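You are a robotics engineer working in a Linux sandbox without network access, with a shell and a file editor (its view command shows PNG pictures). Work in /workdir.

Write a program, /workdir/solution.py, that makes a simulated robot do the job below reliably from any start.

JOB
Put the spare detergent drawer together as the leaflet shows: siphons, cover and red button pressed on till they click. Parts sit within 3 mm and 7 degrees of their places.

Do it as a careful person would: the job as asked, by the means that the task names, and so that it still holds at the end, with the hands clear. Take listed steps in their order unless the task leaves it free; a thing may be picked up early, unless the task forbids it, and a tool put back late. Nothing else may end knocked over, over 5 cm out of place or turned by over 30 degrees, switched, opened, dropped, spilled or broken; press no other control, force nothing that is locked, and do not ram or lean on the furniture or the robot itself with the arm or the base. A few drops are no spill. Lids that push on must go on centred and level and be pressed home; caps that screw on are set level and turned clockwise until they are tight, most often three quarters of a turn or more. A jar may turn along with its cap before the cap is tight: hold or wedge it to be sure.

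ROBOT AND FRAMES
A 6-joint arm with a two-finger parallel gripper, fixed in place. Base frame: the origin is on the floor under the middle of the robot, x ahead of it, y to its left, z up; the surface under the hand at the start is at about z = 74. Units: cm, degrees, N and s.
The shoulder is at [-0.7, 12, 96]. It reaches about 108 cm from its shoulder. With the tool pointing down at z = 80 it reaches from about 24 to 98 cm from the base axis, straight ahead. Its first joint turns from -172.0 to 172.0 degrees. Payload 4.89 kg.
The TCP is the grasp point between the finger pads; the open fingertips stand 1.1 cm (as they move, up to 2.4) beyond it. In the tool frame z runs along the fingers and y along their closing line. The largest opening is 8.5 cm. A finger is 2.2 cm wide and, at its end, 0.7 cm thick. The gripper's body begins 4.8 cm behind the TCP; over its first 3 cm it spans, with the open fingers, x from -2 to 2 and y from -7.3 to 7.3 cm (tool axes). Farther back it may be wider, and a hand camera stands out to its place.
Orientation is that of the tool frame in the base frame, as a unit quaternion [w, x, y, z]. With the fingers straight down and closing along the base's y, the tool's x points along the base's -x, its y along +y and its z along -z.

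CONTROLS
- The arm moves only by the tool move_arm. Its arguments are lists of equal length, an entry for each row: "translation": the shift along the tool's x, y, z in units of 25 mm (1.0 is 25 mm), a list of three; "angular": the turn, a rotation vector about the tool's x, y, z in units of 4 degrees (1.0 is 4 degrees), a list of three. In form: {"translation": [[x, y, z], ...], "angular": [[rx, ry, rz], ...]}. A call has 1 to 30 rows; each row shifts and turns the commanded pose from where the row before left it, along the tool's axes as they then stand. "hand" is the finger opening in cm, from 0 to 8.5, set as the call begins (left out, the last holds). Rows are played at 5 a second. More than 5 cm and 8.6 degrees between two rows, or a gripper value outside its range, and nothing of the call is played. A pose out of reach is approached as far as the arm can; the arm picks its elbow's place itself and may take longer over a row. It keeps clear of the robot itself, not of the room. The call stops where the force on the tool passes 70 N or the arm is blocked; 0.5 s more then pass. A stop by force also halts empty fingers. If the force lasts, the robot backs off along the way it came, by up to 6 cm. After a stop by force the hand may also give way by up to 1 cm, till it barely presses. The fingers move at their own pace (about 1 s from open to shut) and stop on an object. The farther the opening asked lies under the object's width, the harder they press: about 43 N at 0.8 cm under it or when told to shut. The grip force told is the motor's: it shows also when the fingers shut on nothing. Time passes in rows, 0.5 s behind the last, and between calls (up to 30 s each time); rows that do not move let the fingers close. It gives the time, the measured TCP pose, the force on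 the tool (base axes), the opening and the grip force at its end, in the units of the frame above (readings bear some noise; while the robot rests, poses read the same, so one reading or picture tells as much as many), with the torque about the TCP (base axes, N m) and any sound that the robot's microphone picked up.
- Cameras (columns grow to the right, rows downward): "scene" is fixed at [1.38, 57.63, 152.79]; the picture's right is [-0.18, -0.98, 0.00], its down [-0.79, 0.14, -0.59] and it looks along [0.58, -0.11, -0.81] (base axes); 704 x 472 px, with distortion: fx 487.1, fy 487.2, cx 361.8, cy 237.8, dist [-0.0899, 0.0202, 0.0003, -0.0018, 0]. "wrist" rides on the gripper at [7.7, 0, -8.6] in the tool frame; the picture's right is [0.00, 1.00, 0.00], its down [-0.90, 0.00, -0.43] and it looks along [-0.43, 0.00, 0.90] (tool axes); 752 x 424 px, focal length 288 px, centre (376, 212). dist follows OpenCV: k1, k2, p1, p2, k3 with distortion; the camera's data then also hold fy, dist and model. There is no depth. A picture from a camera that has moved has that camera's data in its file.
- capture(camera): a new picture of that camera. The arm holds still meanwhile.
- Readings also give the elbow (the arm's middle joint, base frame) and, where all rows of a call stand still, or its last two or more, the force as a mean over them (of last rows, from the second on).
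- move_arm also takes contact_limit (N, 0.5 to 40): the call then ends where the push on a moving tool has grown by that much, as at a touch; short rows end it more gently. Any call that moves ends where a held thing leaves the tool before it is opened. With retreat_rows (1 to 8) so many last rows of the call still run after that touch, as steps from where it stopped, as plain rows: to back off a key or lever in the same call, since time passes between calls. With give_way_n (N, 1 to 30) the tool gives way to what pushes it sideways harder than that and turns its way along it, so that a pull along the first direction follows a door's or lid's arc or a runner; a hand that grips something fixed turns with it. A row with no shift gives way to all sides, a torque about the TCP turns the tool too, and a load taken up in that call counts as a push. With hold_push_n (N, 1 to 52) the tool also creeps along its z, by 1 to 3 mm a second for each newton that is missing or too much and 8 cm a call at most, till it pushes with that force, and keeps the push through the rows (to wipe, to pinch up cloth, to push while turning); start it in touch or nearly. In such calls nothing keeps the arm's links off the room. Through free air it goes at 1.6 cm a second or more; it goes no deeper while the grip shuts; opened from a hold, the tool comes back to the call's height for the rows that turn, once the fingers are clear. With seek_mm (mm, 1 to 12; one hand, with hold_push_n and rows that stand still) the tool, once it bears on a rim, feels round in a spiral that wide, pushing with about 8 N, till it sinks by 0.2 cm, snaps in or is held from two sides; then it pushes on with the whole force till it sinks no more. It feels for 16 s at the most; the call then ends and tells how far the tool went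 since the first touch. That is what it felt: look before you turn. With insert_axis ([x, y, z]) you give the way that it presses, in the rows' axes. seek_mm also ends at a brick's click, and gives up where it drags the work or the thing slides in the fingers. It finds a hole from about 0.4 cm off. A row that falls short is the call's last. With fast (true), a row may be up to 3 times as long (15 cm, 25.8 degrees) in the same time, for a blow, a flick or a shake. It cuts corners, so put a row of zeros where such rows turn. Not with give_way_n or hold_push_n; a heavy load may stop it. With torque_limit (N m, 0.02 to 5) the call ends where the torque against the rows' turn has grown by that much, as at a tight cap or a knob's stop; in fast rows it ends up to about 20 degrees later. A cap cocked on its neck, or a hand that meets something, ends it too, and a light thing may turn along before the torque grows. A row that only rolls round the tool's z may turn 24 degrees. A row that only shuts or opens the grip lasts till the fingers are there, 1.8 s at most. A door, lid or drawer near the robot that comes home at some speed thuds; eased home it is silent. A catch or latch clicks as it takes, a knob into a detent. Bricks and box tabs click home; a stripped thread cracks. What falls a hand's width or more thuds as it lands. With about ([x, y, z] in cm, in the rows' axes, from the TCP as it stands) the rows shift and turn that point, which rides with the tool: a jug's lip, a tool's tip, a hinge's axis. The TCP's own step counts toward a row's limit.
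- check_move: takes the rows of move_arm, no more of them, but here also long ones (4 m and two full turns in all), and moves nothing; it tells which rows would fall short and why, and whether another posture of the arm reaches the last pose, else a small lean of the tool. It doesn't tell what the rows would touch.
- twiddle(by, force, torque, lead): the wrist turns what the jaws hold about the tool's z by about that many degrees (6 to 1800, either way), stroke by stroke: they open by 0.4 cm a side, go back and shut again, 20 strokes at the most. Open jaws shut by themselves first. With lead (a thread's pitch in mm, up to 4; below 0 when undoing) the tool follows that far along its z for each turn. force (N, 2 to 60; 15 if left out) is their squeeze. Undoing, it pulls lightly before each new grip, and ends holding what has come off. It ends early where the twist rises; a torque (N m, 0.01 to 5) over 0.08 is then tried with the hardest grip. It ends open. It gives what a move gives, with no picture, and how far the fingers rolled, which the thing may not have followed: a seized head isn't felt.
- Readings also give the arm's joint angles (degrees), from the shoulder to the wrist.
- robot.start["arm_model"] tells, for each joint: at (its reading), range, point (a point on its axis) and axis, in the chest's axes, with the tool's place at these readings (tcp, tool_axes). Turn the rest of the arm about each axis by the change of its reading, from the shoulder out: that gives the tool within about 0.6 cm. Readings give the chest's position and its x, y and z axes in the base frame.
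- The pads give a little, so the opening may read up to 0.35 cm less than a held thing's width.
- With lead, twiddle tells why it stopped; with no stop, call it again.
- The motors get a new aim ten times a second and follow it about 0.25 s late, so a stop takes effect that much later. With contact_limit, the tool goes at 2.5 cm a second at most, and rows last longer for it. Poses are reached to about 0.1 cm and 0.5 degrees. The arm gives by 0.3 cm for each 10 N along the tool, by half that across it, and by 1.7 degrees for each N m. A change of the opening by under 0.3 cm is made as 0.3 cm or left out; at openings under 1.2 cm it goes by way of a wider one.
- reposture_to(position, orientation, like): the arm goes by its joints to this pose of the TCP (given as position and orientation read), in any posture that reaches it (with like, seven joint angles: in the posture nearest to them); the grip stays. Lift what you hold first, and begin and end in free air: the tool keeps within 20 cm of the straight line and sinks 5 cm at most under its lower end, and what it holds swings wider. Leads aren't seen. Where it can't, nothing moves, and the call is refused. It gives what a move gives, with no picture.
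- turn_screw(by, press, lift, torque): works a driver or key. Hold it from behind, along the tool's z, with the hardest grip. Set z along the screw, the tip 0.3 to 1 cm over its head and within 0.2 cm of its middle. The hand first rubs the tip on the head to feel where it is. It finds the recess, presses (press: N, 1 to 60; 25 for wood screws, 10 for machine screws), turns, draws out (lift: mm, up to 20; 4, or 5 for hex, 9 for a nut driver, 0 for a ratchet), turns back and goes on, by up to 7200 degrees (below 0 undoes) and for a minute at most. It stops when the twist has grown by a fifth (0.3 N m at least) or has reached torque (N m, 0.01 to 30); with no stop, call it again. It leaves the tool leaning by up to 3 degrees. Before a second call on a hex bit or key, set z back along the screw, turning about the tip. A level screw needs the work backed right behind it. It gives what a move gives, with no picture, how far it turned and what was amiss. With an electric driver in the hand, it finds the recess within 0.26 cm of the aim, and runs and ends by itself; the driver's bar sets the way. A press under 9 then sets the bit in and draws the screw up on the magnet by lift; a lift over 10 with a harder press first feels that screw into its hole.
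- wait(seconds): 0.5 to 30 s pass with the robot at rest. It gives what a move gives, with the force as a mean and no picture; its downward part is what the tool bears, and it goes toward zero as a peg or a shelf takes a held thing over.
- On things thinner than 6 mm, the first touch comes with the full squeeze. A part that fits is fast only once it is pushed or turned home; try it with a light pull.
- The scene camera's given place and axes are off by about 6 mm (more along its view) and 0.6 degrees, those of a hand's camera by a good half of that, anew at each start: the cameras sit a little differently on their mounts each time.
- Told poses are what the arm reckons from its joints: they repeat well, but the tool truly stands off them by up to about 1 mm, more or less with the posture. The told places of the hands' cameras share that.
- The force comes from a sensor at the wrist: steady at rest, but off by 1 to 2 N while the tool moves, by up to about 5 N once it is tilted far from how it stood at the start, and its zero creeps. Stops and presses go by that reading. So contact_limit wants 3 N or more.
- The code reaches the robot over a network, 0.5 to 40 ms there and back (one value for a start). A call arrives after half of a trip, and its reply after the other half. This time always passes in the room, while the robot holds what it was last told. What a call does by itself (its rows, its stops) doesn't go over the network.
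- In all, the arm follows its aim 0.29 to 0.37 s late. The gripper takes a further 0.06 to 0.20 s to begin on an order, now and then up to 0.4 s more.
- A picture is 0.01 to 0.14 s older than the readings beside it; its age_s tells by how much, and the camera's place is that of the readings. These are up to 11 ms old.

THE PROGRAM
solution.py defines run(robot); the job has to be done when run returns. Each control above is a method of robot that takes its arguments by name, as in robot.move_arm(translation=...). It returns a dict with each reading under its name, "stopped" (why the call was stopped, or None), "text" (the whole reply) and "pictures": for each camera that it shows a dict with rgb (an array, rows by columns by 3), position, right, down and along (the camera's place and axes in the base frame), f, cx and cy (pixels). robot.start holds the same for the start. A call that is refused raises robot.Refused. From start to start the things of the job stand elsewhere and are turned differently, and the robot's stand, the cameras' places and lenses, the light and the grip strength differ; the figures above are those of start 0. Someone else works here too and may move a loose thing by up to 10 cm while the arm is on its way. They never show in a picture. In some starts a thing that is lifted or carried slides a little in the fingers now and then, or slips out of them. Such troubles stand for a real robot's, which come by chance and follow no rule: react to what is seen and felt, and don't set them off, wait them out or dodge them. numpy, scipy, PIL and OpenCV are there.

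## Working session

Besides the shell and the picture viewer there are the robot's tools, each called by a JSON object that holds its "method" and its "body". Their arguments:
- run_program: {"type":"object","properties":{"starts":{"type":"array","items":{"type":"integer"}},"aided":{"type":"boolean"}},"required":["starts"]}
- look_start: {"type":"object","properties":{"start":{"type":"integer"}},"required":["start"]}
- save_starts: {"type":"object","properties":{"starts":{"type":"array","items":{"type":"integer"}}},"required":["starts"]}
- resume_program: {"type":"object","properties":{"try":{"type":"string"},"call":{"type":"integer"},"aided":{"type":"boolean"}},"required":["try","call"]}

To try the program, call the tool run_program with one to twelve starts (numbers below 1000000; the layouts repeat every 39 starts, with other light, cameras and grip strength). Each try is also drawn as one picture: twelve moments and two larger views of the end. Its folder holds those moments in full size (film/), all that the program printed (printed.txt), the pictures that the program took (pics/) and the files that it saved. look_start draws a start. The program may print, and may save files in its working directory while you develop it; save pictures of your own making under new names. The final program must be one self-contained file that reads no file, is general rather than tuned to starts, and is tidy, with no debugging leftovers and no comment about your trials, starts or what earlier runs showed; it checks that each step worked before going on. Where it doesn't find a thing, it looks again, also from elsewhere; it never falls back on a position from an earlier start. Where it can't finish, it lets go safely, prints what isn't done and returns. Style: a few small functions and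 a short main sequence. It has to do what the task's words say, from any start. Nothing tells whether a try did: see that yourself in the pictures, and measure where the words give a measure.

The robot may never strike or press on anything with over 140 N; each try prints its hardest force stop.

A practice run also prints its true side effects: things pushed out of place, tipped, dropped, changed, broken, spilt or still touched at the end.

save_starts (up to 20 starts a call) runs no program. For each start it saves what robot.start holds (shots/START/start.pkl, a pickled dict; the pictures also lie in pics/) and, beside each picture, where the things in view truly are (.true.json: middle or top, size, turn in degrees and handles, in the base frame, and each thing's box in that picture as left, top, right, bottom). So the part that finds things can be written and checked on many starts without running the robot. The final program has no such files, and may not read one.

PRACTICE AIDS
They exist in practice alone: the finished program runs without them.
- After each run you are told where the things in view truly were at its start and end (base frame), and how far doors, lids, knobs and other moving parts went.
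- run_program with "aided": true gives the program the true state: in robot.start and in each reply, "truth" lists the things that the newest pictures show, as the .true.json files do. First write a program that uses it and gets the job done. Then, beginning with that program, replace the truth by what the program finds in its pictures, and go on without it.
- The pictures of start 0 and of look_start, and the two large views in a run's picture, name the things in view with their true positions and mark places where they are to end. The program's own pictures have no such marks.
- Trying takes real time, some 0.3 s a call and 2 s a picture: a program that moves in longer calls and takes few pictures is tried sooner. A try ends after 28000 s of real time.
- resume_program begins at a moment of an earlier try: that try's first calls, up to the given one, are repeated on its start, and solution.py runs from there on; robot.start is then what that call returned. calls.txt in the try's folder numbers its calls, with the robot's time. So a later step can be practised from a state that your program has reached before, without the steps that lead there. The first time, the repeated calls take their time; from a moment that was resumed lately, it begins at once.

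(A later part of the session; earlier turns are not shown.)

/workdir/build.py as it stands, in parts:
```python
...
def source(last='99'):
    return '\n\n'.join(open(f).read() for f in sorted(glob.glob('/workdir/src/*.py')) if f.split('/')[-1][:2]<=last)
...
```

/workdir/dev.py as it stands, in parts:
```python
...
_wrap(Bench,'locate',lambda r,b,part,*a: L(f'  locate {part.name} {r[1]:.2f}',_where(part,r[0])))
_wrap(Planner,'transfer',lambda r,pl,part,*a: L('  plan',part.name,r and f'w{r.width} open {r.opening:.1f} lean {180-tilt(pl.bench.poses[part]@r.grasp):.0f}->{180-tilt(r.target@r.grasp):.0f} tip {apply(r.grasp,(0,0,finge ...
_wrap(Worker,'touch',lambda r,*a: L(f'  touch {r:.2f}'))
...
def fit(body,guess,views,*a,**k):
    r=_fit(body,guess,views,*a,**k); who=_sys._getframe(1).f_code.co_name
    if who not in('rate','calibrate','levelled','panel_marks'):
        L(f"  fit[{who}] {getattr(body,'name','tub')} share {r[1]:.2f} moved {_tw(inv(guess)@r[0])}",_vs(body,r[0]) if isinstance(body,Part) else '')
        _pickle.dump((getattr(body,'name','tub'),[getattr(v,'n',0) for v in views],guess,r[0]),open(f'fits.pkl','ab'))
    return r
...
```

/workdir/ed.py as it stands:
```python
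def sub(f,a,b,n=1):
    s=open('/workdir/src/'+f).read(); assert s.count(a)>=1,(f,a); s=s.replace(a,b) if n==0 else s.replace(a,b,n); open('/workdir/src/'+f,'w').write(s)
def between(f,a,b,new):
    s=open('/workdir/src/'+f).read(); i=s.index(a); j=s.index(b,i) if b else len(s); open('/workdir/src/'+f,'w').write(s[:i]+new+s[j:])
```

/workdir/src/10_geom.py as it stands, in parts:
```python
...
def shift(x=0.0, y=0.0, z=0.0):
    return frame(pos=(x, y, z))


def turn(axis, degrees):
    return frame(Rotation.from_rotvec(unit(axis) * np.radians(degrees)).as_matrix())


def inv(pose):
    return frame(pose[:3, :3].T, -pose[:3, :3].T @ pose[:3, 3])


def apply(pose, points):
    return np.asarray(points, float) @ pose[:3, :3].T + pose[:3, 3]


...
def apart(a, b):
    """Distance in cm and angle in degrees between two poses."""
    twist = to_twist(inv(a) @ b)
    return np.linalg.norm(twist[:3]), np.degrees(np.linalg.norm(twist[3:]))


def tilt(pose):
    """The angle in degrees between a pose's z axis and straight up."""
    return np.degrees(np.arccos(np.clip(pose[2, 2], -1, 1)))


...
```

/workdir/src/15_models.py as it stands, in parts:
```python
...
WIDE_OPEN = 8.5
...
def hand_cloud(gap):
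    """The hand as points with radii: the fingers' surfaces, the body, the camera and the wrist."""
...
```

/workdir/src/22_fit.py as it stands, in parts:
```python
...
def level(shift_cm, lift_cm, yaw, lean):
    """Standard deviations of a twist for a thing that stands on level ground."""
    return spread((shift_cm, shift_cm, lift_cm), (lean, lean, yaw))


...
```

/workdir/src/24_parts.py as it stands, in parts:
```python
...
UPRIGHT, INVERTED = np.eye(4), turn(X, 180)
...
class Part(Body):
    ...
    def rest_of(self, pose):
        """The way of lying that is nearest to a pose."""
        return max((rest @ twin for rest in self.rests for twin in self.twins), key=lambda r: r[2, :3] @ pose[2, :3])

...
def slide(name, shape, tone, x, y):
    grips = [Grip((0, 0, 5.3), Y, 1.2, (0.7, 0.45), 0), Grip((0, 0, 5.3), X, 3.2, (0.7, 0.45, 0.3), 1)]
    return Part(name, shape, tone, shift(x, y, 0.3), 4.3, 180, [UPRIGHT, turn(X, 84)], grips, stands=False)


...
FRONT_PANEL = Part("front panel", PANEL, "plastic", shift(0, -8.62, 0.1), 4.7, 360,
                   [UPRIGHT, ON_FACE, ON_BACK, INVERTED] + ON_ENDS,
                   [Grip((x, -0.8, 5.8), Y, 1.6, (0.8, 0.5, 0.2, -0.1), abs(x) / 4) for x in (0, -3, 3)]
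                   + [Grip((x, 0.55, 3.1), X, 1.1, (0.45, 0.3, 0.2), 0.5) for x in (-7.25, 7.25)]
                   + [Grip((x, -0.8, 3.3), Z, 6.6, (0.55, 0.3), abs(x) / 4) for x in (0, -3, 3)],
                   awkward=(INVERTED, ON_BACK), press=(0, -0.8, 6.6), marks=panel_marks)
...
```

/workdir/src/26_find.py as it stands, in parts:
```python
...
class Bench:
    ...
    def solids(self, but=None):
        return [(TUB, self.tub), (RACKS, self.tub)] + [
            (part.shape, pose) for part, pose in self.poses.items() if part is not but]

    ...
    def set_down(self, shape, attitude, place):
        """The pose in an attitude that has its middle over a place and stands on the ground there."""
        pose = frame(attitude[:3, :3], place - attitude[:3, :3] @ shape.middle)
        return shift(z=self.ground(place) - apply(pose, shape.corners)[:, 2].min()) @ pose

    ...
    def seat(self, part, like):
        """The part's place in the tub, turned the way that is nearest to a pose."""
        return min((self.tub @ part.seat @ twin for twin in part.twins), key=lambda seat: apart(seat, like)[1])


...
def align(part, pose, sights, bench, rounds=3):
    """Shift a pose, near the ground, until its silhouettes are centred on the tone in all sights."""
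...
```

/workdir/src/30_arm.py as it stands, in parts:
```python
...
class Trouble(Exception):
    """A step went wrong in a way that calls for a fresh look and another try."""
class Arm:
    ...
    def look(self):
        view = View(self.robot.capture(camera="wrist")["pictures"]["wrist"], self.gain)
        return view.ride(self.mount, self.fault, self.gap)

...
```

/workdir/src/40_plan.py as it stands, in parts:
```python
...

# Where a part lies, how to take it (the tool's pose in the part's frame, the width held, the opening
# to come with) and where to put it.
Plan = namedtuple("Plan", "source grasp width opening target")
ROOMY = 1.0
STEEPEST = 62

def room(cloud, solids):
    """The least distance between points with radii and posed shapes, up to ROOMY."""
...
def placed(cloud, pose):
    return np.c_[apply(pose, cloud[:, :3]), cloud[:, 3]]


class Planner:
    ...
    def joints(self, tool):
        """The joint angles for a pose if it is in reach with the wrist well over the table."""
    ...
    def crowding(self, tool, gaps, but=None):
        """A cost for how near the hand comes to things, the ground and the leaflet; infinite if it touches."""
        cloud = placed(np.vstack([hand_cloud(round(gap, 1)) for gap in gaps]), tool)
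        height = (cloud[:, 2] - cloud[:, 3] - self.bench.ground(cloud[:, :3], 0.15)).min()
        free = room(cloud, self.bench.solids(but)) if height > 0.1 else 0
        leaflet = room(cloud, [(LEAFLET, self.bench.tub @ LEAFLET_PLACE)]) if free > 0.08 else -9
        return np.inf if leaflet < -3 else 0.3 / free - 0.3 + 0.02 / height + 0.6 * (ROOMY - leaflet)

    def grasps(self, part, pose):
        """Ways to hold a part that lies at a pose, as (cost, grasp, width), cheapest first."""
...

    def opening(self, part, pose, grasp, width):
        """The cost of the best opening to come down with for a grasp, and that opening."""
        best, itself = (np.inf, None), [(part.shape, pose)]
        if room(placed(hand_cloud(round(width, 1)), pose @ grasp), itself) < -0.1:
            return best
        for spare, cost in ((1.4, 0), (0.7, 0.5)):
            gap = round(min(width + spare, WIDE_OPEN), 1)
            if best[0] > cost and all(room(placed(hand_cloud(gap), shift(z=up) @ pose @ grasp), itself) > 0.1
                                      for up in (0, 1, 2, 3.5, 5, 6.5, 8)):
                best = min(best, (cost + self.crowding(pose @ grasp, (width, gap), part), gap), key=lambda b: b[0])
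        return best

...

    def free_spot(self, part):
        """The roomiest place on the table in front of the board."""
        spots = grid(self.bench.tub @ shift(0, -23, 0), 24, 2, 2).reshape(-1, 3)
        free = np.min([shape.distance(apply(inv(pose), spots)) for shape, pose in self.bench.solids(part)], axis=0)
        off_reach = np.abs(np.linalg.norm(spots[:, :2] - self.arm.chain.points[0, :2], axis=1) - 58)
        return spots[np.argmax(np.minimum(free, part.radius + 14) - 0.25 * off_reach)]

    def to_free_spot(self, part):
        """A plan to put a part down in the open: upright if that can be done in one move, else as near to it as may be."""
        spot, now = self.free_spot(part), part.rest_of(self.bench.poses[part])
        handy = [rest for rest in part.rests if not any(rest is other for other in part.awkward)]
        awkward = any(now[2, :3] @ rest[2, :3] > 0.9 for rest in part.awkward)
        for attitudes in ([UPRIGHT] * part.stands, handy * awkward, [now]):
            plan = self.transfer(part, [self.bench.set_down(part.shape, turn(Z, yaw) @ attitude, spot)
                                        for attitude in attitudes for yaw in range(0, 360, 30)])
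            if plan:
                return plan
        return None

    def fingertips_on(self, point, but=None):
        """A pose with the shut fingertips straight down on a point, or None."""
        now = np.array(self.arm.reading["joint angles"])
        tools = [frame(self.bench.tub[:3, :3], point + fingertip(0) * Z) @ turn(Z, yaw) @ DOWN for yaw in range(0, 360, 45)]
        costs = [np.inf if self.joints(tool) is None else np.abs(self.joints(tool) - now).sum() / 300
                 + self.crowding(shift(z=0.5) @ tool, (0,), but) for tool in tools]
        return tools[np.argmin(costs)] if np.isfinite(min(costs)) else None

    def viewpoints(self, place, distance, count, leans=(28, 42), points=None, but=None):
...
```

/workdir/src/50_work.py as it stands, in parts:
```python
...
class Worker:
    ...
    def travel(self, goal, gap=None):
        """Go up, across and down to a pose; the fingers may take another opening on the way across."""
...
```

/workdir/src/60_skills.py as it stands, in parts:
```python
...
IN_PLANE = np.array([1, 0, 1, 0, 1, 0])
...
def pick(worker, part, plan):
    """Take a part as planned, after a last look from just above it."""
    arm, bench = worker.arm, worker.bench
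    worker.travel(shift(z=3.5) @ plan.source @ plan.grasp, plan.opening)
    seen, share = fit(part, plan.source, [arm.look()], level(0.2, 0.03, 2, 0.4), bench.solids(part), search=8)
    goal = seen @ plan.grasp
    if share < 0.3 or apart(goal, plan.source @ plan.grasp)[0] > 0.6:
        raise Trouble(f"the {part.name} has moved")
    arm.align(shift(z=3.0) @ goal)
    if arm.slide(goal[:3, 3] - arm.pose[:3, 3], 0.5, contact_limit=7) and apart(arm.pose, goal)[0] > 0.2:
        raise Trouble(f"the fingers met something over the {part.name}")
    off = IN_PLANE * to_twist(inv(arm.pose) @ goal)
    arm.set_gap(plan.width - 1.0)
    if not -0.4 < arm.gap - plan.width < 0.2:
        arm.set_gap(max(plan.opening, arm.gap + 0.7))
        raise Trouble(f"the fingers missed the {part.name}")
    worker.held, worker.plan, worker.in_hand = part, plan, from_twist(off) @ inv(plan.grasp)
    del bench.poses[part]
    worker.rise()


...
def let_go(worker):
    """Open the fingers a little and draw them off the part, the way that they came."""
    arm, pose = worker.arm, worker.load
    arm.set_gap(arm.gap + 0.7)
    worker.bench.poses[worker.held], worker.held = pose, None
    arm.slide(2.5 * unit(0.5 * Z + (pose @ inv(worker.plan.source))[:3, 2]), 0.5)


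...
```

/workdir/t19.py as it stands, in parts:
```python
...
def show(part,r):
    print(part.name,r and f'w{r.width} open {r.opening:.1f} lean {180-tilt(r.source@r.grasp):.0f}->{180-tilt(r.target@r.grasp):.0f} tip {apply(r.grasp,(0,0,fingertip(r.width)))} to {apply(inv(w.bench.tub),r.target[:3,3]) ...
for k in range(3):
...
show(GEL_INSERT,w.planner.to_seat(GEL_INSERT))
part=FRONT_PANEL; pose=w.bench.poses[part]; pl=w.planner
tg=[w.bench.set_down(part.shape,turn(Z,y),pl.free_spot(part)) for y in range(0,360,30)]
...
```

```bash
cd /workdir && python - <<'E'
from ed import *
between('40_plan.py','# Where a part lies','ROOMY =','''# Where a part lies, how to take it (the tool's pose in the part's frame, the width held, the opening
# to come with, and the side to come from, in the part's axes) and where to put it.
Plan = namedtuple("Plan", "source grasp width opening side target")
STANDOFF = 4.0
''')
between('40_plan.py','    def opening','    def free_spot','''    def approach(self, part, pose, grasp, width):
        """The cost of the best way to come to a grasp, the opening for it and the side to come from."""
        best, itself, tool = (np.inf, None, None), [(part.shape, pose)], pose @ grasp
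        if room(placed(hand_cloud(round(width, 1)), tool), itself) < -0.1:
            return best
        for spare, side, cost in ((1.4, Z, 0), (1.4, -tool[:3, 2], 0.2), (0.7, Z, 0.2)):
            gap, start = round(min(width + spare, WIDE_OPEN), 1), shift(*(STANDOFF * side)) @ tool
            if best[0] > cost + 0.2:
                way = [shift(*(k * side)) @ tool for k in range(4)] + [shift(z=up) @ start for up in (0, 2, 4, 6)]
                free = min(room(placed(hand_cloud(gap), at), itself) for at in way)
                cost += 0.3 / free - 0.3 if free > 0.1 else np.inf
            if best[0] > cost + 0.2 and self.joints(shift(z=5) @ start) is not None:
                cost += self.crowding(tool, (width, gap), part) + self.crowding(start, (gap,), part)
                best = min(best, (cost, gap, side @ pose[:3, :3]), key=lambda b: b[0])
        return best

    def transfer(self, part, pose, targets, steepest=STEEPEST):
        """The best plan to bring a part from a pose to one of the targets, or None."""
        best, plan = 12.0, None
        for cost, grasp, width in self.grasps(part, pose) if targets else ():
            if cost >= best:
                break
            near = [target for target in targets if 180 - tilt(target @ grasp) <= steepest]
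            start = self.joints(pose @ grasp) if near else None
            if start is None:
                continue
            taking, opening, side = self.approach(part, pose, grasp, width)
            for target in near:
                total = cost + taking + ((180 - tilt(target @ grasp)) / 40) ** 2
                end = self.joints(target @ grasp) if total < best else None
                total += np.inf if end is None else np.abs(end - start).sum() / 600 + (end[6] / 170) ** 4
                if total < best and self.joints(shift(z=9) @ target @ grasp) is not None:
                    total += self.crowding(target @ grasp, (width, width + 0.7), part)
                    if total < best:
                        best, plan = total, Plan(pose, grasp, width, opening, side, target)
        return plan

    def to_seat(self, part):
        """A plan to take a part straight to its seat. Only what can't be stood up first goes in at a slant."""
        pose = self.bench.poses[part]
        seats = [self.bench.tub @ part.seat @ shift(z=part.slack - 0.25) @ twin for twin in part.twins]
        return self.transfer(part, pose, seats, 8) or (None if part.stands else self.transfer(part, pose, seats))

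''')
between('40_plan.py','    def to_free_spot','    def fingertips_on','''    def to_free_spot(self, part):
        """A plan to put a part down in the open: upright, or lying so that the next move can stand it up,
        or else as it is."""
        pose, spot = self.bench.poses[part], self.free_spot(part)
        now = part.rest_of(pose)

        def places(*attitudes):
            return [self.bench.set_down(part.shape, turn(Z, yaw) @ attitude, spot)
                    for attitude in attitudes for yaw in range(0, 360, 30)]

        plan = self.transfer(part, pose, places(UPRIGHT)) if part.stands else None
        if plan is None and any(now[2, :3] @ rest[2, :3] > 0.9 for rest in part.awkward):
            halfway = places(*(rest for rest in part.rests if not any(rest is other for other in part.awkward)))
            while plan := self.transfer(part, pose, halfway):
                if self.transfer(part, plan.target, places(UPRIGHT)):
                    break
                halfway = [target for target in halfway if apart(target, plan.target)[1] > 40]
        return plan or self.transfer(part, pose, places(now))

''')
between('60_skills.py','    worker.travel(shift(z=3.5) @ plan.source','    off = IN_PLANE','''    side = plan.source[:3, :3] @ plan.side
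    worker.travel(shift(*(STANDOFF * side)) @ plan.source @ plan.grasp, plan.opening)
    seen, share = fit(part, plan.source, [arm.look()], level(0.2, 0.03, 2, 0.4), bench.solids(part), search=8)
    goal = seen @ plan.grasp
    if share < 0.3 or apart(goal, plan.source @ plan.grasp)[0] > 0.6:
        raise Trouble(f"the {part.name} has moved")
    arm.align(shift(*((STANDOFF - 0.5) * side)) @ goal)
    if arm.slide(goal[:3, 3] - arm.pose[:3, 3], 0.5, contact_limit=7) and apart(arm.pose, goal)[0] > 0.2:
        raise Trouble(f"the fingers met something over the {part.name}")
''')
sub('60_skills.py','(pose @ inv(worker.plan.source))[:3, 2]','pose[:3, :3] @ worker.plan.side')
s=open('dev.py').read(); s=s.replace("pl.bench.poses[part]@r.grasp","r.source@r.grasp").replace("to {apply(inv(pl.bench.tub),r.target[:3,3])}","side {r.source[:3,:3]@r.side} to {apply(inv(pl.bench.tub),r.target[:3,3])}"); open('dev.py','w').write(s)
s=open('t19.py').read(); s=s[:s.index('part=FRONT_PANEL; pose')].replace("up {r.target[2,:3]}","up {r.target[2,:3]} side {r.source[:3,:3]@r.side}"); open('t19.py','w').write(s)
E
python t19.py; python build.py dev.py
```

```text
front panel w6.6 open 8.0 lean 30->60 tip [-0.275 -0.324  3.3  ] to [ 13.932 -27.6     6.696] up [1. 0. 0.] side [-0. -0.  1.]
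1.8040597438812256
front panel w1.6 open 3.0 lean 60->30 tip [-0.876 -0.8    5.382] to [ 16.268 -25.269  -1.104] up [0. 0. 1.] side [ 0.866 -0.     0.5  ]
0.2395327091217041
front panel w1.6 open 3.0 lean 0->0 tip [ 0.  -0.8  5.3] to [ 0.   -8.62  0.25] up [ 0. -0.  1.] side [0. 0. 1.]
0.09198975563049316
yellow insert w5.6 open 7.0 lean 0->0 tip [0.  0.  4.2] to [-3.435 -5.85   1.05 ] up [-0.  0.  1.] side [-0.  0.  1.]
```

{"method": "run_program", "body": {"starts": [2,5,16,18], "aided": true}}

```text
start 2: the program ran to its end; ended at 1033 s after 488 calls; force stops 0; side effects: none; picture: runs/013_start2/film.png
truly, at the start (base frame, cm): teal liquid gate middle [46.0, 68.0, 78.0], turned -45.0 degrees; grey powder grille middle [71.5, 23.4, 78.0], turned -45.0 degrees; yellow gel insert middle [54.4, 63.8, 78.0], turned 114.0 degrees; drawer front panel middle [28.3, 47.8, 75.2], turned 148.0 degrees; blue siphon middle [46.3, 62.8, 76.0], turned 15.0 degrees; green siphon middle [50.2, 36.3, 76.0], turned 38.0 degrees; pale blue siphon cover middle [73.2, 37.1, 76.3], turned -45.0 degrees; red release button middle [92.3, 31.2, 75.0], turned -118.0 degrees; detergent drawer tub middle [60.1, 47.3, 77.4], turned -45.0 degrees; drawer work board middle [58.3, 45.6, 75.1], turned -45.0 degrees
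truly, at the end (base frame, cm): teal liquid gate middle [59.6, 51.7, 78.4], turned -45.0 degrees; grey powder grille middle [65.6, 48.6, 78.4], turned -45.0 degrees; yellow gel insert middle [52.6, 44.7, 78.4], turned 135.0 degrees; drawer front panel middle [52.8, 40.1, 78.5], turned -45.0 degrees; blue siphon middle [57.5, 40.6, 77.5], turned -90.0 degrees; green siphon middle [61.8, 44.9, 77.5], turned -121.0 degrees; pale blue siphon cover middle [59.7, 42.7, 80.4], turned -45.0 degrees; red release button middle [63.7, 55.8, 79.3], turned 135.0 degrees; detergent drawer tub middle [60.0, 47.3, 77.4], turned -45.0 degrees; drawer work board middle [58.3, 45.6, 75.1], turned -45.0 degrees; drawer leaflet middle [74.9, 66.2, 87.3], turned -44.0 degrees
green siphon: stopped in row 21: the held thing left the tool; the commanded pose is now the measured one; trying again
blue siphon: stopped in row 6: the held thing left the tool; the commanded pose is now the measured one; trying again
front panel: the front panel has moved; trying again
front panel: stopped in row 6: the held thing left the tool; the commanded pose is now the measured one; trying again
astray: []

start 5: the program ran to its end; ended at 705 s after 348 calls; force stops 0; side effects: none; picture: runs/013_start5/film.png
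truly, at the start (base frame, cm): teal liquid gate middle [42.5, 71.5, 78.0], turned -45.0 degrees; grey powder grille middle [68.0, 26.9, 78.0], turned -45.0 degrees; yellow gel insert middle [41.9, 63.1, 78.0], turned -59.0 degrees; drawer front panel middle [34.9, 57.6, 78.4], turned -45.0 degrees; blue siphon middle [53.5, 62.9, 76.0], turned 110.0 degrees; green siphon middle [52.6, 30.7, 75.5], turned -99.0 degrees; pale blue siphon cover middle [65.0, 39.5, 76.3], turned 151.0 degrees; red release button middle [76.1, 32.2, 76.3], turned 8.0 degrees; detergent drawer tub middle [56.5, 50.9, 77.4], turned -45.0 degrees; drawer work board middle [54.8, 49.1, 75.1], turned -45.0 degrees
truly, at the end (base frame, cm): teal liquid gate middle [56.0, 55.2, 78.4], turned -45.0 degrees; grey powder grille middle [62.0, 52.2, 78.4], turned -45.0 degrees; yellow gel insert middle [49.0, 48.2, 78.4], turned -45.0 degrees; drawer front panel middle [49.3, 43.6, 78.5], turned -45.0 degrees; blue siphon middle [54.0, 44.1, 77.5], turned -154.0 degrees; green siphon middle [58.3, 48.4, 77.5], turned 11.0 degrees; pale blue siphon cover middle [56.2, 46.2, 80.4], turned 135.0 degrees; red release button middle [60.1, 59.3, 79.3], turned -45.0 degrees; detergent drawer tub middle [56.5, 50.9, 77.4], turned -45.0 degrees; drawer work board middle [54.8, 49.1, 75.1], turned -45.0 degrees; drawer leaflet middle [75.2, 66.9, 87.3], turned -49.0 degrees
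astray: []

start 16: the program ran to its end; ended at 752 s after 355 calls; force stops 0; side effects: none; picture: runs/013_start16/film.png
truly, at the start (base frame, cm): teal liquid gate middle [56.6, 64.4, 78.0], turned -45.0 degrees; grey powder grille middle [82.1, 19.9, 78.0], turned -45.0 degrees; yellow gel insert middle [62.0, 56.8, 78.0], turned -33.0 degrees; drawer front panel middle [57.3, 38.5, 78.4], turned -37.0 degrees; blue siphon middle [61.1, 65.2, 76.0], turned 65.0 degrees; green siphon middle [67.9, 19.3, 74.9], turned -52.0 degrees; pale blue siphon cover middle [85.9, 36.6, 76.3], turned 40.0 degrees; red release button middle [93.9, 28.1, 76.3], turned 121.0 degrees; drawer work board middle [68.9, 42.1, 75.1], turned -45.0 degrees; detergent drawer tub middle [70.7, 43.8, 77.4], turned -45.0 degrees
truly, at the end (base frame, cm): teal liquid gate middle [70.2, 48.2, 78.4], turned -45.0 degrees; grey powder grille middle [76.3, 45.0, 78.4], turned -45.0 degrees; yellow gel insert middle [63.2, 41.2, 78.4], turned -45.0 degrees; drawer front panel middle [63.5, 36.6, 78.5], turned -45.0 degrees; blue siphon middle [68.2, 37.1, 77.5], turned -110.0 degrees; green siphon middle [72.5, 41.4, 77.5], turned 60.0 degrees; pale blue siphon cover middle [70.3, 39.2, 80.4], turned 135.0 degrees; red release button middle [74.3, 52.2, 79.3], turned 135.0 degrees; detergent drawer tub middle [70.7, 43.8, 77.4], turned -45.0 degrees; drawer work board middle [68.9, 42.1, 75.1], turned -45.0 degrees; drawer leaflet middle [89.7, 60.6, 87.3], turned -41.0 degrees
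astray: []

start 18: the program ran to its end; ended at 841 s after 412 calls; force stops 0; side effects: none; picture: runs/013_start18/film.png
truly, at the start (base frame, cm): teal liquid gate middle [60.2, 60.9, 78.0], turned -45.0 degrees; grey powder grille middle [85.6, 16.3, 78.0], turned -45.0 degrees; yellow gel insert middle [66.5, 53.0, 78.0], turned -134.0 degrees; drawer front panel middle [42.2, 41.2, 75.8], turned -16.0 degrees; blue siphon middle [57.9, 49.7, 76.0], turned 146.0 degrees; green siphon middle [73.1, 17.0, 74.9], turned 58.0 degrees; pale blue siphon cover middle [87.3, 30.1, 76.3], turned -45.0 degrees; red release button middle [98.6, 20.9, 76.3], turned -66.0 degrees
truly, at the end (base frame, cm): teal liquid gate middle [73.7, 44.6, 78.4], turned -45.0 degrees; grey powder grille middle [79.7, 41.6, 78.4], turned -46.0 degrees; yellow gel insert middle [66.7, 37.6, 78.4], turned 135.0 degrees; drawer front panel middle [67.0, 33.0, 78.5], turned -45.0 degrees; blue siphon middle [71.7, 33.5, 77.5], turned 150.0 degrees; green siphon middle [76.0, 37.8, 77.5], turned -55.0 degrees; pale blue siphon cover middle [73.8, 35.6, 80.4], turned -45.0 degrees; red release button middle [77.8, 48.7, 79.3], turned -45.0 degrees; detergent drawer tub middle [74.2, 40.3, 77.4], turned -45.0 degrees; drawer work board middle [72.5, 38.5, 75.1], turned -45.0 degrees; drawer leaflet middle [84.3, 63.2, 87.3], turned -47.0 degrees
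astray: []
```

```bash
cd /workdir && grep -n "TROUBLE" -B7 -A12 runs/013_start2/log.txt | grep -v "picture$\|listcomp" | sed 's/stopped in row \([0-9]*\): the force on the tool changed.*/touch r\1/' | cut -c1-185 | head -90
```

```text
54-  fit[pick] green siphon share 0.68 moved [-0.01  0.02 -0.09] [0. 0. 0.] vs truth [0.06 0.17 0.1 ] tilt 86
55-   #35 t83 4r {} -> [  0.91 -15.36   6.27] tilt 41.1 F[2. 1. 2.] gap 3.37/0  
56-   #36 t85 8r {'contact_limit': 7} -> [  0.86 -15.33   2.73] tilt 41.1 F[2. 1. 2.] gap 3.37/0  
57-   #37 t86 1r {'hand': 1.0} -> [  0.85 -15.33   2.73] tilt 41.1 F[2. 1. 2.] gap 1.91/33  
58-   #38 t88 7r {} -> [  0.77 -15.34  10.52] tilt 41.1 F[2. 1. 0.] gap 1.91/32  
59-PUT_DOWN
60-   #39 t93 30r {} -> [ 14.64 -21.72  11.97] tilt 39.7 F[3. 2. 1.] gap 0.92/0 stopped in row 21: the held thing left the tool; the commanded pose is heard: thud
61:TROUBLE stopped in row 21: the held thing left the tool; the commanded pose is now the measured one
62-   #40 t94 3r {} -> [ 14.64 -21.73  11.97] tilt 39.7 F[3. 2. 1.] gap 0.92/0  
63-   #41 t98 14r {'hand': 8.5} -> [ 13.78 -21.5   11.63] tilt 2.7 F[ 0.  0. -0.] gap 8.51/0  
65-   #43 t103 21r {'hand': 8.5} -> [ 16.92 -22.27  11.49] tilt 2.7 F[ 0.  1. -0.] gap 8.51/0  
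67-  locate green siphon 0.77 [ 13.88 -19.64  -0.17] tilt 85.4 yaw 41 vs truth [0.04 0.03 0.04] tilt 87
68-  plan green siphon None
69-  plan green siphon w2.0 open 3.4 lean 41->45 tip [ 0.   -0.07  2.25] side [-0.  0.  1.] to [ 24.  -25.   -1.1]
70-PICK green siphon
71-   #45 t111 30r {'hand': 3.4} -> [ 15.57 -21.36  10.86] tilt 31.6 F[1. 0. 0.] gap 3.43/0  
72-   #46 t114 11r {'hand': 3.4} -> [ 15.11 -21.08   9.4 ] tilt 41.1 F[1. 0. 1.] gap 3.43/0  
73-   #47 t116 4r {'contact_limit': 8} -> [ 15.1  -21.03   5.54] tilt 41.1 F[1. 1. 1.] gap 3.43/0  
--
217-   #124 t238 4r {} -> [-21.3    0.85   6.24] tilt 41.1 F[2. 1. 2.] gap 3.43/0  
218-   #125 t241 8r {'contact_limit': 7} -> [-21.32   0.86   2.71] tilt 41.1 F[3. 1. 2.] gap 3.43/0  
219-   #126 t242 1r {'hand': 1.0} -> [-21.32   0.86   2.71] tilt 41.0 F[3. 1. 2.] gap 1.91/28  
220-   #127 t244 7r {} -> [-21.3    0.81  10.51] tilt 41.1 F[2. 1. 1.] gap 1.91/28  
221-PUT_DOWN
222-   #128 t249 20r {} -> [ 23.81 -23.15  11.55] tilt 44.8 F[-1.  1.  0.] gap 1.91/29  
223-   #129 t252 6r {'contact_limit': 8} -> [ 23.48 -23.51   5.35] tilt 44.8 F[-1. -1.  0.] gap 1.06/0 stopped in row 6: the held thing left the tool; the commanded pose is  
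224:TROUBLE stopped in row 6: the held thing left the tool; the commanded pose is now the measured one
225-   #130 t253 3r {} -> [ 23.49 -23.51   5.37] tilt 44.8 F[-1. -0.  0.] gap 1.06/0  
226-   #131 t255 5r {} -> [ 23.48 -23.51  10.28] tilt 44.7 F[-1. -1. -1.] gap 1.06/0  
227-   #132 t258 15r {'hand': 8.5} -> [ 23.09 -27.04  11.57] tilt 2.6 F[-0.  0.  0.] gap 8.51/0  
229-   #134 t264 23r {'hand': 8.5} -> [ 22.13 -23.83  11.61] tilt 2.1 F[-1.  0.  1.] gap 8.51/0  
231-  locate blue siphon 0.60 [ 24.94 -21.6   -0.18] tilt 75.7 yaw -137 vs truth [ 0.09 -0.07  0.03] tilt 86
232-  plan blue siphon None
233-  plan blue siphon w2.0 open 3.4 lean 31->45 tip [ 0.   -0.25  2.07] side [ 0. -0.  1.] to [ 24.  -25.   -1.1]
234-PICK blue siphon
235-   #136 t268 11r {'hand': 3.4} -> [ 24.07 -20.5    9.29] tilt 30.9 F[-1. -1.  0.] gap 3.37/0  
236-   #137 t270 4r {'contact_limit': 8} -> [ 24.1  -20.49   5.66] tilt 30.9 F[-0.  0.  1.] gap 3.37/0  
--
584-  plan front panel w1.6 open 3.0 lean 60->30 tip [-0.88 -0.8   5.38] side [ 0.87 -0.    0.5 ] to [ 16.27 -25.27  -1.1 ]
585-PICK front panel
586-   #350 t701 30r {'hand': 8.0} -> [-21.85 -20.21  11.36] tilt 18.2 F[1. 1. 0.] gap 7.99/0  
587-   #351 t706 19r {'hand': 8.0} -> [-23.52 -20.93   9.4 ] tilt 30.2 F[2. 1. 1.] gap 7.99/0  
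588-   #352 t708 4r {'contact_limit': 8} -> [-23.43 -20.84   5.55] tilt 30.1 F[2. 1. 1.] gap 7.99/0  
590-  fit[pick] front panel share 0.18 moved [ 0.03 -0.02 -0.22] [ 0.  -0.7  0. ] vs truth [ 6.96 -0.6   0.05] tilt 90
591:TROUBLE the front panel has moved
592-   #354 t709 4r {} -> [-23.47 -20.81   9.59] tilt 30.1 F[2. 2. 0.] gap 7.99/0  
593-   #355 t712 12r {'hand': 8.5} -> [-24.58 -24.42  14.62] tilt 2.6 F[-1.  2. -1.] gap 8.51/0  
595-   #357 t718 23r {'hand': 8.5} -> [-18.93 -21.72  14.61] tilt 2.4 F[-1.  0. -1.] gap 8.51/0  
597-   #359 t724 30r {'hand': 8.5} -> [-24.2  -19.36  14.72] tilt 1.3 F[-1.  1. -1.] gap 8.51/0  
598-   #360 t728 13r {'hand': 8.5} -> [-26.27 -18.39  14.74] tilt 2.3 F[-0.  0.  0.] gap 8.51/0  
600-  locate front panel 0.90 [-28.43 -24.89   0.13] tilt 90.6 yaw -167 vs truth [-0.03  0.13  0.02] tilt 90
601-   #362 t735 18r {'hand': 8.5} -> [-29.03 -32.41  13.23] tilt 16.6 F[1. 1. 0.] gap 8.51/0  
603-   #364 t738 14r {'hand': 8.5} -> [-35.28 -28.11  13.18] tilt 16.7 F[1. 1. 1.] gap 8.51/0  
--
680-   #412 t863 25r {'hand': 3.0} -> [ 15.71 -24.6   10.52] tilt 0.1 F[ 1.  0. -0.] gap 3.00/0  
682-  fit[pick] front panel share 0.85 moved [0.03 0.   0.01] [-0.1 -0.   0. ] vs truth [ 0.07  0.01 -0.03] tilt 0
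683-   #414 t864 4r {} -> [ 15.64 -24.72  10.13] tilt 0.2 F[0. 1. 0.] gap 3.00/0  
684-   #415 t867 8r {'contact_limit': 7} -> [ 15.57 -24.73   6.63] tilt 0.2 F[-1.  0. -1.] gap 3.00/0  
685-   #416 t868 1r {'hand': 0.6000000000000001} -> [ 15.57 -24.73   6.64] tilt 0.1 F[-0.  1. -1.] gap 1.58/34  
686-   #417 t870 7r {} -> [ 15.59 -24.72  14.3 ] tilt 0.1 F[ 0.  1. -2.] gap 0.59/0 stopped in row 6: the held thing left the tool; the commanded pose is  
687:TROUBLE stopped in row 6: the held thing left the tool; the commanded pose is now the measured one
688-   #418 t871 3r {} -> [ 15.61 -24.71  14.28] tilt 0.2 F[ 0.  1. -1.] gap 0.59/0  
689-   #419 t872 3r {'hand': 8.5} -> [ 13.04 -27.92  16.71] tilt 2.9 F[-0.  1. -1.] gap 8.32/0  
691-   #421 t878 25r {'hand': 8.5} -> [ 19.32 -27.36  16.7 ] tilt 2.3 F[-0.  1. -1.] gap 8.51/0  
693-   #423 t885 30r {'hand': 8.5} -> [ 14.96 -23.    16.8 ] tilt 1.2 F[-0.  0. -1.] gap 8.51/0  
694-   #424 t888 11r {'hand': 8.5} -> [ 13.55 -21.62  16.8 ] tilt 2.4 F[-0.  0. -1.] gap 8.51/0  
696-  locate front panel 0.76 [ 15.65 -24.79   2.17] tilt 0.2 yaw -137 vs truth [ 0.03  0.06 -0.04] tilt 0
697-  plan front panel w1.6 open 3.0 lean 0->0 tip [ 0.  -0.8  5.3] side [ 0. -0.  1.] to [ 0.   -8.62  0.25]
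698-PICK front panel
699-   #426 t896 25r {'hand': 3.0} -> [ 15.3  -24.41  10.6 ] tilt 0.2 F[0. 1. 0.] gap 3.07/0  
```

```bash
cd /workdir && for s in 5 16 18; do echo == $s; grep "INSTALL\|plan .*w\|in hand\|push_n': 18\|TROUBLE\|cpu\|fit.inspect" runs/013_start$s/log.txt | grep -v "tub share" | sed 's/vs truth/|/; s/  */ /g' | cut -c1-130; done | awk '/in hand/{if(p)next; p=1; print; next}{p=0; print}' | head -150
```

```text
== 5
INSTALL green siphon
 plan green siphon w2.0 open 3.4 lean 19->4 tip [ 0. -0.65 3.1 ] side [-0. 0. 1.] to [ 25.36 -23.63 -0.26]
 in hand [ 0.01 -0.01 0.05] [0. 0.9 0.1] | [ 0.16 -0.03 -0.15] tilt 85
 plan green siphon w2.0 open 3.4 lean 41->45 tip [ 0. -0.07 2.25] side [-0. -0. 1.] to [ 24. -25. -1.1]
 in hand [-0.27 0.02 0.64] [-0. 2.5 -0. ] | [-0.35 0.07 -0.85] tilt 1
 plan green siphon w2.0 open 3.4 lean 0->0 tip [0. 0. 2.2] side [-0. -0. 1.] to [3.04 0.81 0.6 ]
 in hand [-0.16 0.01 0.11] [-0. -0.3 -0. ] | [ 0.1 0.09 -0.15] tilt 0
INSTALL blue siphon
 plan blue siphon w3.88 open 5.3 lean 4->4 tip [-0. -0.6 1.94] side [ 0. -0. 1.] to [ 25.87 -24.49 -0.26]
 in hand [-0.1 0.03 0.2 ] [ 0. -0.2 0. ] | [ 0.07 0.17 -0.08] tilt 86
 plan blue siphon w2.0 open 3.4 lean 41->45 tip [ 0. -0.07 2.25] side [-0. -0. 1.] to [ 24. -25. -1.1]
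 in hand [-0.22 0.04 0.28] [-0. 1.8 0. ] | [ 0.3 -0.11 0.02] tilt 1
 plan blue siphon w2.0 open 3.4 lean 0->0 tip [0. 0. 2.2] side [-0. -0. 1.] to [ 3.03 -5.31 0.6 ]
 in hand [-0.05 0. -0.04] [ 0.1 -0.4 0. ] | [ 0.09 0.07 -0.06] tilt 0
INSTALL grey grille
 plan grey grille w1.2 open 2.6 lean 0->0 tip [0. 0. 4.6] side [-0. -0. 1.] to [3.04 6.12 0.45]
 in hand [-0.09 -0.05 0.06] [ 0.2 0.2 -0.1] | [-0.08 0. 0. ] tilt 1
 fit[inspect] grey grille share 0.68 moved [0.09 0.02 0.08] [-0.4 -0.5 0.3] | [-0.04 0.06 0.02] tilt 0
INSTALL siphon cover
 plan siphon cover w1.2 open 2.6 lean 0->0 tip [0. 0. 1.45] side [-0. 0. 1.] to [ 3.04 -2.26 4.15]
 in hand [ 0.1 0.03 -0.1 ] [-0.1 -0.2 0.1] | [-0. 0.07 0.08] tilt 1
INSTALL teal gate
 plan teal gate w1.2 open 2.6 lean 2->0 tip [0. 0. 4.6] side [-0. -0. 1.] to [-3.44 4.01 0.45]
 in hand [0.04 0.03 0.07] [-0.3 -0.2 -0. ] | [-0.02 0.08 0. ] tilt 1
 fit[inspect] teal gate share 0.54 moved [ 0.13 -0.03 0.07] [-0.1 -1. 0.2] | [-0.03 0.09 0. ] tilt 0
INSTALL red button
 plan red button w2.0 open 3.4 lean 0->0 tip [0. 0.55 0.8 ] side [0. 0. 1.] to [-3.41 9.84 3.15]
 in hand [-0.02 0.01 0.1 ] [-0. 0.6 0. ] | [ 0.07 0.11 -0.12] tilt 0
INSTALL front panel
 plan front panel w1.6 open 3.0 lean 0->0 tip [ 0. -0.8 5.3] side [ 0. -0. 1.] to [ 0. -8.62 0.25]
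 in hand [0.04 0.04 0.05] [0.2 0.2 0.1] | [-0.07 0.06 0.03] tilt 1
 fit[inspect] front panel share 0.85 moved [0.04 0.02 0.02] [-0.2 0.1 0.1] | [-0.03 0.07 0.01] tilt 0
INSTALL yellow insert
 plan yellow insert w5.6 open 7.0 lean 0->0 tip [0. 0. 4.2] side [ 0. -0. 1.] to [-3.44 -5.85 1.05]
 in hand [0.05 0.02 0.01] [ 0.3 -0.4 0.1] | [-0. 0.04 -0.02] tilt 1
 fit[inspect] yellow insert share 0.88 moved [0.07 0.08 0.09] [ 0. -0.2 -0.1] | [ 0.03 0.08 -0.03] tilt 0
 fit[inspect] yellow insert share 0.72 moved [0.05 0.08 0.09] [-0.1 -0.2 0.1] | [ 0.01 0.12 -0.03] tilt 0
 fit[inspect] front panel share 0.83 moved [ 0.09 0.02 -0.03] [ 1.1 -0. 0. ] | [ 0.01 -0. -0.04] tilt 1
 fit[inspect] red button share 0.77 moved [ 0. -0.04 0.02] [-0.5 0.1 0. ] | [0.11 0.06 0.01] tilt 0
 fit[inspect] teal gate share 0.50 moved [-0.04 -0.03 0.09] [-0.4 0.3 -0.1] | [0.1 0.1 0.04] tilt 0
 fit[inspect] siphon cover share 0.80 moved [ 0.01 -0. -0.01] [ 0.4 -0.4 0.1] | [ 0.01 0.08 -0.08] tilt 0
 fit[inspect] grey grille share 0.68 moved [0.02 0.01 0.07] [-0.2 0.2 0. ] | [0.11 0. 0.01] tilt 0
cpu 49.424599527999995
== 16
INSTALL green siphon
 plan green siphon w2.0 open 3.4 lean 41->45 tip [ 0. -0.07 2.25] side [-0. 0. 1.] to [ 14. -25. -1.1]
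 in hand [-0.26 0.05 0.68] [0. 2.3 0. ] | [-0.38 -0.12 -0.9 ] tilt 1
 plan green siphon w2.0 open 3.4 lean 0->0 tip [0. 0. 2.2] side [-0. 0. 1.] to [3.04 0.81 0.6 ]
 in hand [-0.07 -0.01 0.01] [0. 0.3 0. ] | [ 0.07 0.12 -0.09] tilt 1
INSTALL blue siphon
 plan blue siphon w1.6 open 3.0 lean 4->4 tip [ 0. -0.65 1. ] side [ 0. -0. 1.] to [ 14.5 -23.13 -0.26]
 in hand [-0.06 0.05 0.17] [-0. -0.3 0.1] | [ 0.13 0.12 -0.17] tilt 86
 plan blue siphon w2.0 open 3.4 lean 41->45 tip [ 0. -0.07 2.25] side [-0. -0. 1.] to [ 14. -25. -1.1]
 in hand [-0.34 0.04 -0.01] [-0. 3. 0.] | [0.08 0.1 0.09] tilt 0
 plan blue siphon w2.0 open 3.4 lean 0->0 tip [0. 0. 2.2] side [-0. -0. 1.] to [ 3.04 -5.31 0.6 ]
 in hand [-0.1 0.04 0.02] [ 0.1 -0.4 0. ] | [ 0.03 0.07 -0.05] tilt 1
INSTALL grey grille
 plan grey grille w1.2 open 2.6 lean 0->0 tip [0. 0. 4.6] side [-0. 0. 1.] to [3.05 6.12 0.45]
 in hand [-0.05 -0.06 -0.07] [ 0.3 -0. -0.2] | [-0.1 0.04 0.06] tilt 2
 fit[inspect] grey grille share 0.71 moved [0.01 0.01 0.07] [-0. -0.5 -0. ] | [-0.06 0.12 0.04] tilt 0
INSTALL siphon cover
 plan siphon cover w1.2 open 2.6 lean 0->0 tip [0. 0. 1.45] side [-0. -0. 1.] to [ 3.04 -2.26 4.15]
 in hand [0.01 0.04 0.04] [0.2 0.2 0. ] | [-0.06 0.07 0.03] tilt 0
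INSTALL teal gate
 plan teal gate w1.2 open 2.6 lean 0->0 tip [0. 0. 4.6] side [ 0. -0. 1.] to [-3.44 4.01 0.45]
 in hand [-0.03 0.03 -0. ] [ 0.2 -0.1 -0. ] | [0.01 0.03 0.06] tilt 1
 fit[inspect] teal gate share 0.58 moved [ 0.06 -0.04 0.07] [-0. -0.1 0. ] | [-0.02 0.11 0.04] tilt 0
INSTALL red button
 plan red button w2.0 open 3.4 lean 15->15 tip [ 0. -0.21 0.83] side [0. 0. 1.] to [ 14. -25. -1.09]
 in hand [-0.14 0.02 0.05] [-0. 0.2 0. ] | [0.06 0. 0.1 ] tilt 0
 plan red button w2.0 open 3.4 lean 0->0 tip [ 0. -0.55 0.8 ] side [ 0. -0. 1.] to [-3.41 9.84 3.15]
 in hand [-0.07 0.04 0.03] [0. 0.9 0. ] | [ 0.07 0.05 -0.02] tilt 0
INSTALL front panel
 plan front panel w1.6 open 3.0 lean 0->0 tip [ 0. -0.8 5.3] side [-0. 0. 1.] to [-0. -8.62 0.25]
 in hand [-0.01 0.02 -0.01] [0.1 0.4 0.2] | [-0.1 0.05 0.02] tilt 0
 fit[inspect] front panel share 0.89 moved [ 0.01 0.04 -0.04] [0.8 0.1 0. ] | [-0.07 0.08 -0.03] tilt 1
INSTALL yellow insert
 plan yellow insert w5.6 open 7.0 lean 0->0 tip [0. 0. 4.2] side [ 0. -0. 1.] to [-3.44 -5.85 1.05]
 in hand [0.06 0.05 0.07] [ 0.2 -0.2 0.1] | [-0.01 0.08 -0.02] tilt 1
 fit[inspect] yellow insert share 0.78 moved [0.06 0.07 0.08] [ 0.3 -0.6 0.5] | [-0.06 0.1 -0.01] tilt 0
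 fit[inspect] yellow insert share 0.83 moved [0.02 0.06 0.09] [-0. -0.2 0.5] | [-0.05 0.09 0.01] tilt 0
 fit[inspect] front panel share 0.87 moved [ 0. 0.05 -0.04] [1.2 0. 0. ] | [-0.12 0.06 -0.03] tilt 1
 fit[inspect] red button share 0.86 moved [-0.01 0.04 0.03] [ 0.5 0.2 -0.3] | [0.03 0.14 0.06] tilt 0
 fit[inspect] teal gate share 0.68 moved [ 0.07 -0.03 0.08] [-0.1 0. -0.1] | [-0.03 0.15 0.06] tilt 0
 fit[inspect] siphon cover share 0.82 moved [ 0.01 0. -0.02] [-0.3 0.1 -0. ] | [ 0. 0.07 -0.06] tilt 0
 fit[inspect] grey grille share 0.79 moved [-0.02 0.07 0.07] [ 0.4 -0.1 -0.1] | [-0.06 0.13 0.04] tilt 0
cpu 56.498663836999995
== 18
INSTALL green siphon
 plan green siphon w3.88 open 5.3 lean 4->4 tip [-0.55 -0.6 1.94] side [0. 0. 1.] to [ 8.13 -24.51 -0.26]
 in hand [-0.16 0.04 0.3 ] [-0.1 0.5 0. ] | [ 0.04 0.03 -0.01] tilt 87
 plan green siphon w2.0 open 3.4 lean 41->45 tip [ 0. -0.07 2.25] side [-0. 0. 1.] to [ 10. -25. -1.1]
 in hand [-0.12 0.01 0.65] [-0. 2.6 0. ] | [-0.21 0.34 -0.89] tilt 1
 plan green siphon w2.0 open 3.4 lean 0->0 tip [0. 0. 2.2] side [ 0. -0. 1.] to [3.04 0.81 0.6 ]
 in hand [-0.15 -0. -0. ] [ 0. 0. -0.] | [ 0.05 -0. -0.17] tilt 0
INSTALL blue siphon
 plan blue siphon w2.0 open 3.4 lean 41->45 tip [ 0. -0.07 2.25] side [-0. 0. 1.] to [ 10. -25. -1.1]
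 in hand [-0.47 -0.01 0.16] [ 0. 3.2 -0. ] | [ 0.12 -0.18 0.02] tilt 1
 plan blue siphon w2.0 open 3.4 lean 0->0 tip [0. 0. 2.2] side [-0. -0. 1.] to [ 3.04 -5.31 0.6 ]
 in hand [-0.05 0.01 -0.02] [ 0. -0.1 0. ] | [ 0.04 0.01 -0.06] tilt 1
INSTALL grey grille
 plan grey grille w1.2 open 2.6 lean 0->0 tip [0. 0. 4.6] side [0. 0. 1.] to [3.05 6.12 0.45]
 in hand [-0.08 0.01 -0.02] [-0.2 -0.5 0.1] | [-0.03 -0.02 0.12] tilt 1
 #169 t342 8r {'hold_push_n': 18} -> [2.83 6.17 8.01] tilt 0.1 F[-5. -0. 18.] gap 1.19/41 
 in hand [-0.02 -0.01 0.1 ] [ 0.2 0.1 -0.1] | [-0.12 0.07 0.48] tilt 1
 fit[inspect] grey grille share 0.70 moved [0.05 0.26 0.1 ] [ 2.9 0.4 -0.5] | [-0.14 -0.1 0.07] tilt 0
INSTALL siphon cover
 plan siphon cover w1.2 open 2.6 lean 0->0 tip [0. 0. 1.45] side [-0. -0. 1.] to [ 3.04 -2.26 4.15]
 in hand [ 0.04 0.01 -0. ] [-0.3 -0.5 0.2] | [-0.05 -0.01 0.03] tilt 1
INSTALL teal gate
 plan teal gate w1.2 open 2.6 lean 2->0 tip [0. 0. 4.6] side [-0. -0. 1.] to [-3.44 4.01 0.45]
 in hand [ 0.02 -0.01 -0. ] [ 0.3 -0. -0. ] | [ 0.02 -0.06 0. ] tilt 1
 fit[inspect] teal gate share 0.44 moved [ 0.03 -0.03 0.05] [ 0. -0.3 -0.1] | [-0.04 0.01 0.02] tilt 0
INSTALL red button
 plan red button w2.0 open 3.4 lean 15->15 tip [ 0. -0.21 0.83] side [0. 0. 1.] to [ 10. -25. -1.11]
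 in hand [-0.16 0.03 0.11] [-0. 1. 0.] | [0.07 0.08 0.02] tilt 0
 plan red button w2.0 open 3.4 lean 0->0 tip [ 0. -0.55 0.8 ] side [ 0. -0. 1.] to [-3.41 9.84 3.15]
 in hand [-0.09 0.03 0.18] [0.1 0.9 0. ] | [ 0. 0.07 -0.05] tilt 0
INSTALL front panel
 plan front panel w1.1 open 2.5 lean 34->60 tip [-7.25 0.65 2.52] side [-0. 0. 1.] to [ 13.73 -24.73 -1.11]
 in hand [ 0.15 -0.02 0.09] [-0.2 -0.1 0.4] | [ 0.04 -0.16 0.1 ] tilt 0
 plan front panel w1.6 open 3.0 lean 0->0 tip [ 0. -0.8 5.3] side [0. 0. 1.] to [-0. -8.62 0.25]
 in hand [-0.07 -0.03 -0.05] [0.1 0.4 0. ] | [-0.07 -0.01 0.13] tilt 1
 fit[inspect] front panel share 0.77 moved [ 0.03 0.01 -0.02] [ 0.8 -0. -0.1] | [-0.05 -0.06 0.01] tilt 1
INSTALL yellow insert
 plan yellow insert w5.6 open 7.0 lean 0->0 tip [0. 0. 4.2] side [-0. -0. 1.] to [-3.44 -5.85 1.05]
 in hand [0.09 0.01 0.78] [-0. -0.5 0.2] | [ 0.06 -0.03 -0.02] tilt 1
 fit[inspect] yellow insert share 0.74 moved [-0.09 -0.15 0.09] [-0.6 0.4 0. ] | [-0.09 -0.02 0. ] tilt 0
 fit[inspect] yellow insert share 0.78 moved [-0.03 -0.09 0.11] [-0.1 -0.1 0. ] | [-0.06 0.02 0.02] tilt 0
 fit[inspect] front panel share 0.81 moved [0.07 0.04 0.01] [ 1.1 -0.2 0. ] | [-0.07 -0.05 0.03] tilt 1
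 fit[inspect] red button share 0.76 moved [-0.02 0.05 0.01] [ 0.6 0.8 -0.5] | [ 0.07 -0.05 0.02] tilt 0
 fit[inspect] teal gate share 0.55 moved [ 0.04 -0. 0.06] [-0.1 -0.2 -0.4] | [0.01 0.02 0.03] tilt 0
 fit[inspect] siphon cover share 0.73 moved [0.01 0.02 0.01] [-0.2 0.6 -0.1] | [ 0. -0.01 -0.03] tilt 0
 fit[inspect] grey grille share 0.67 moved [0.08 0.04 0.02] [ 0.4 0.3 -0.8] | [ 0.02 -0.07 -0.01] tilt 0
cpu 61.769359705999996
```

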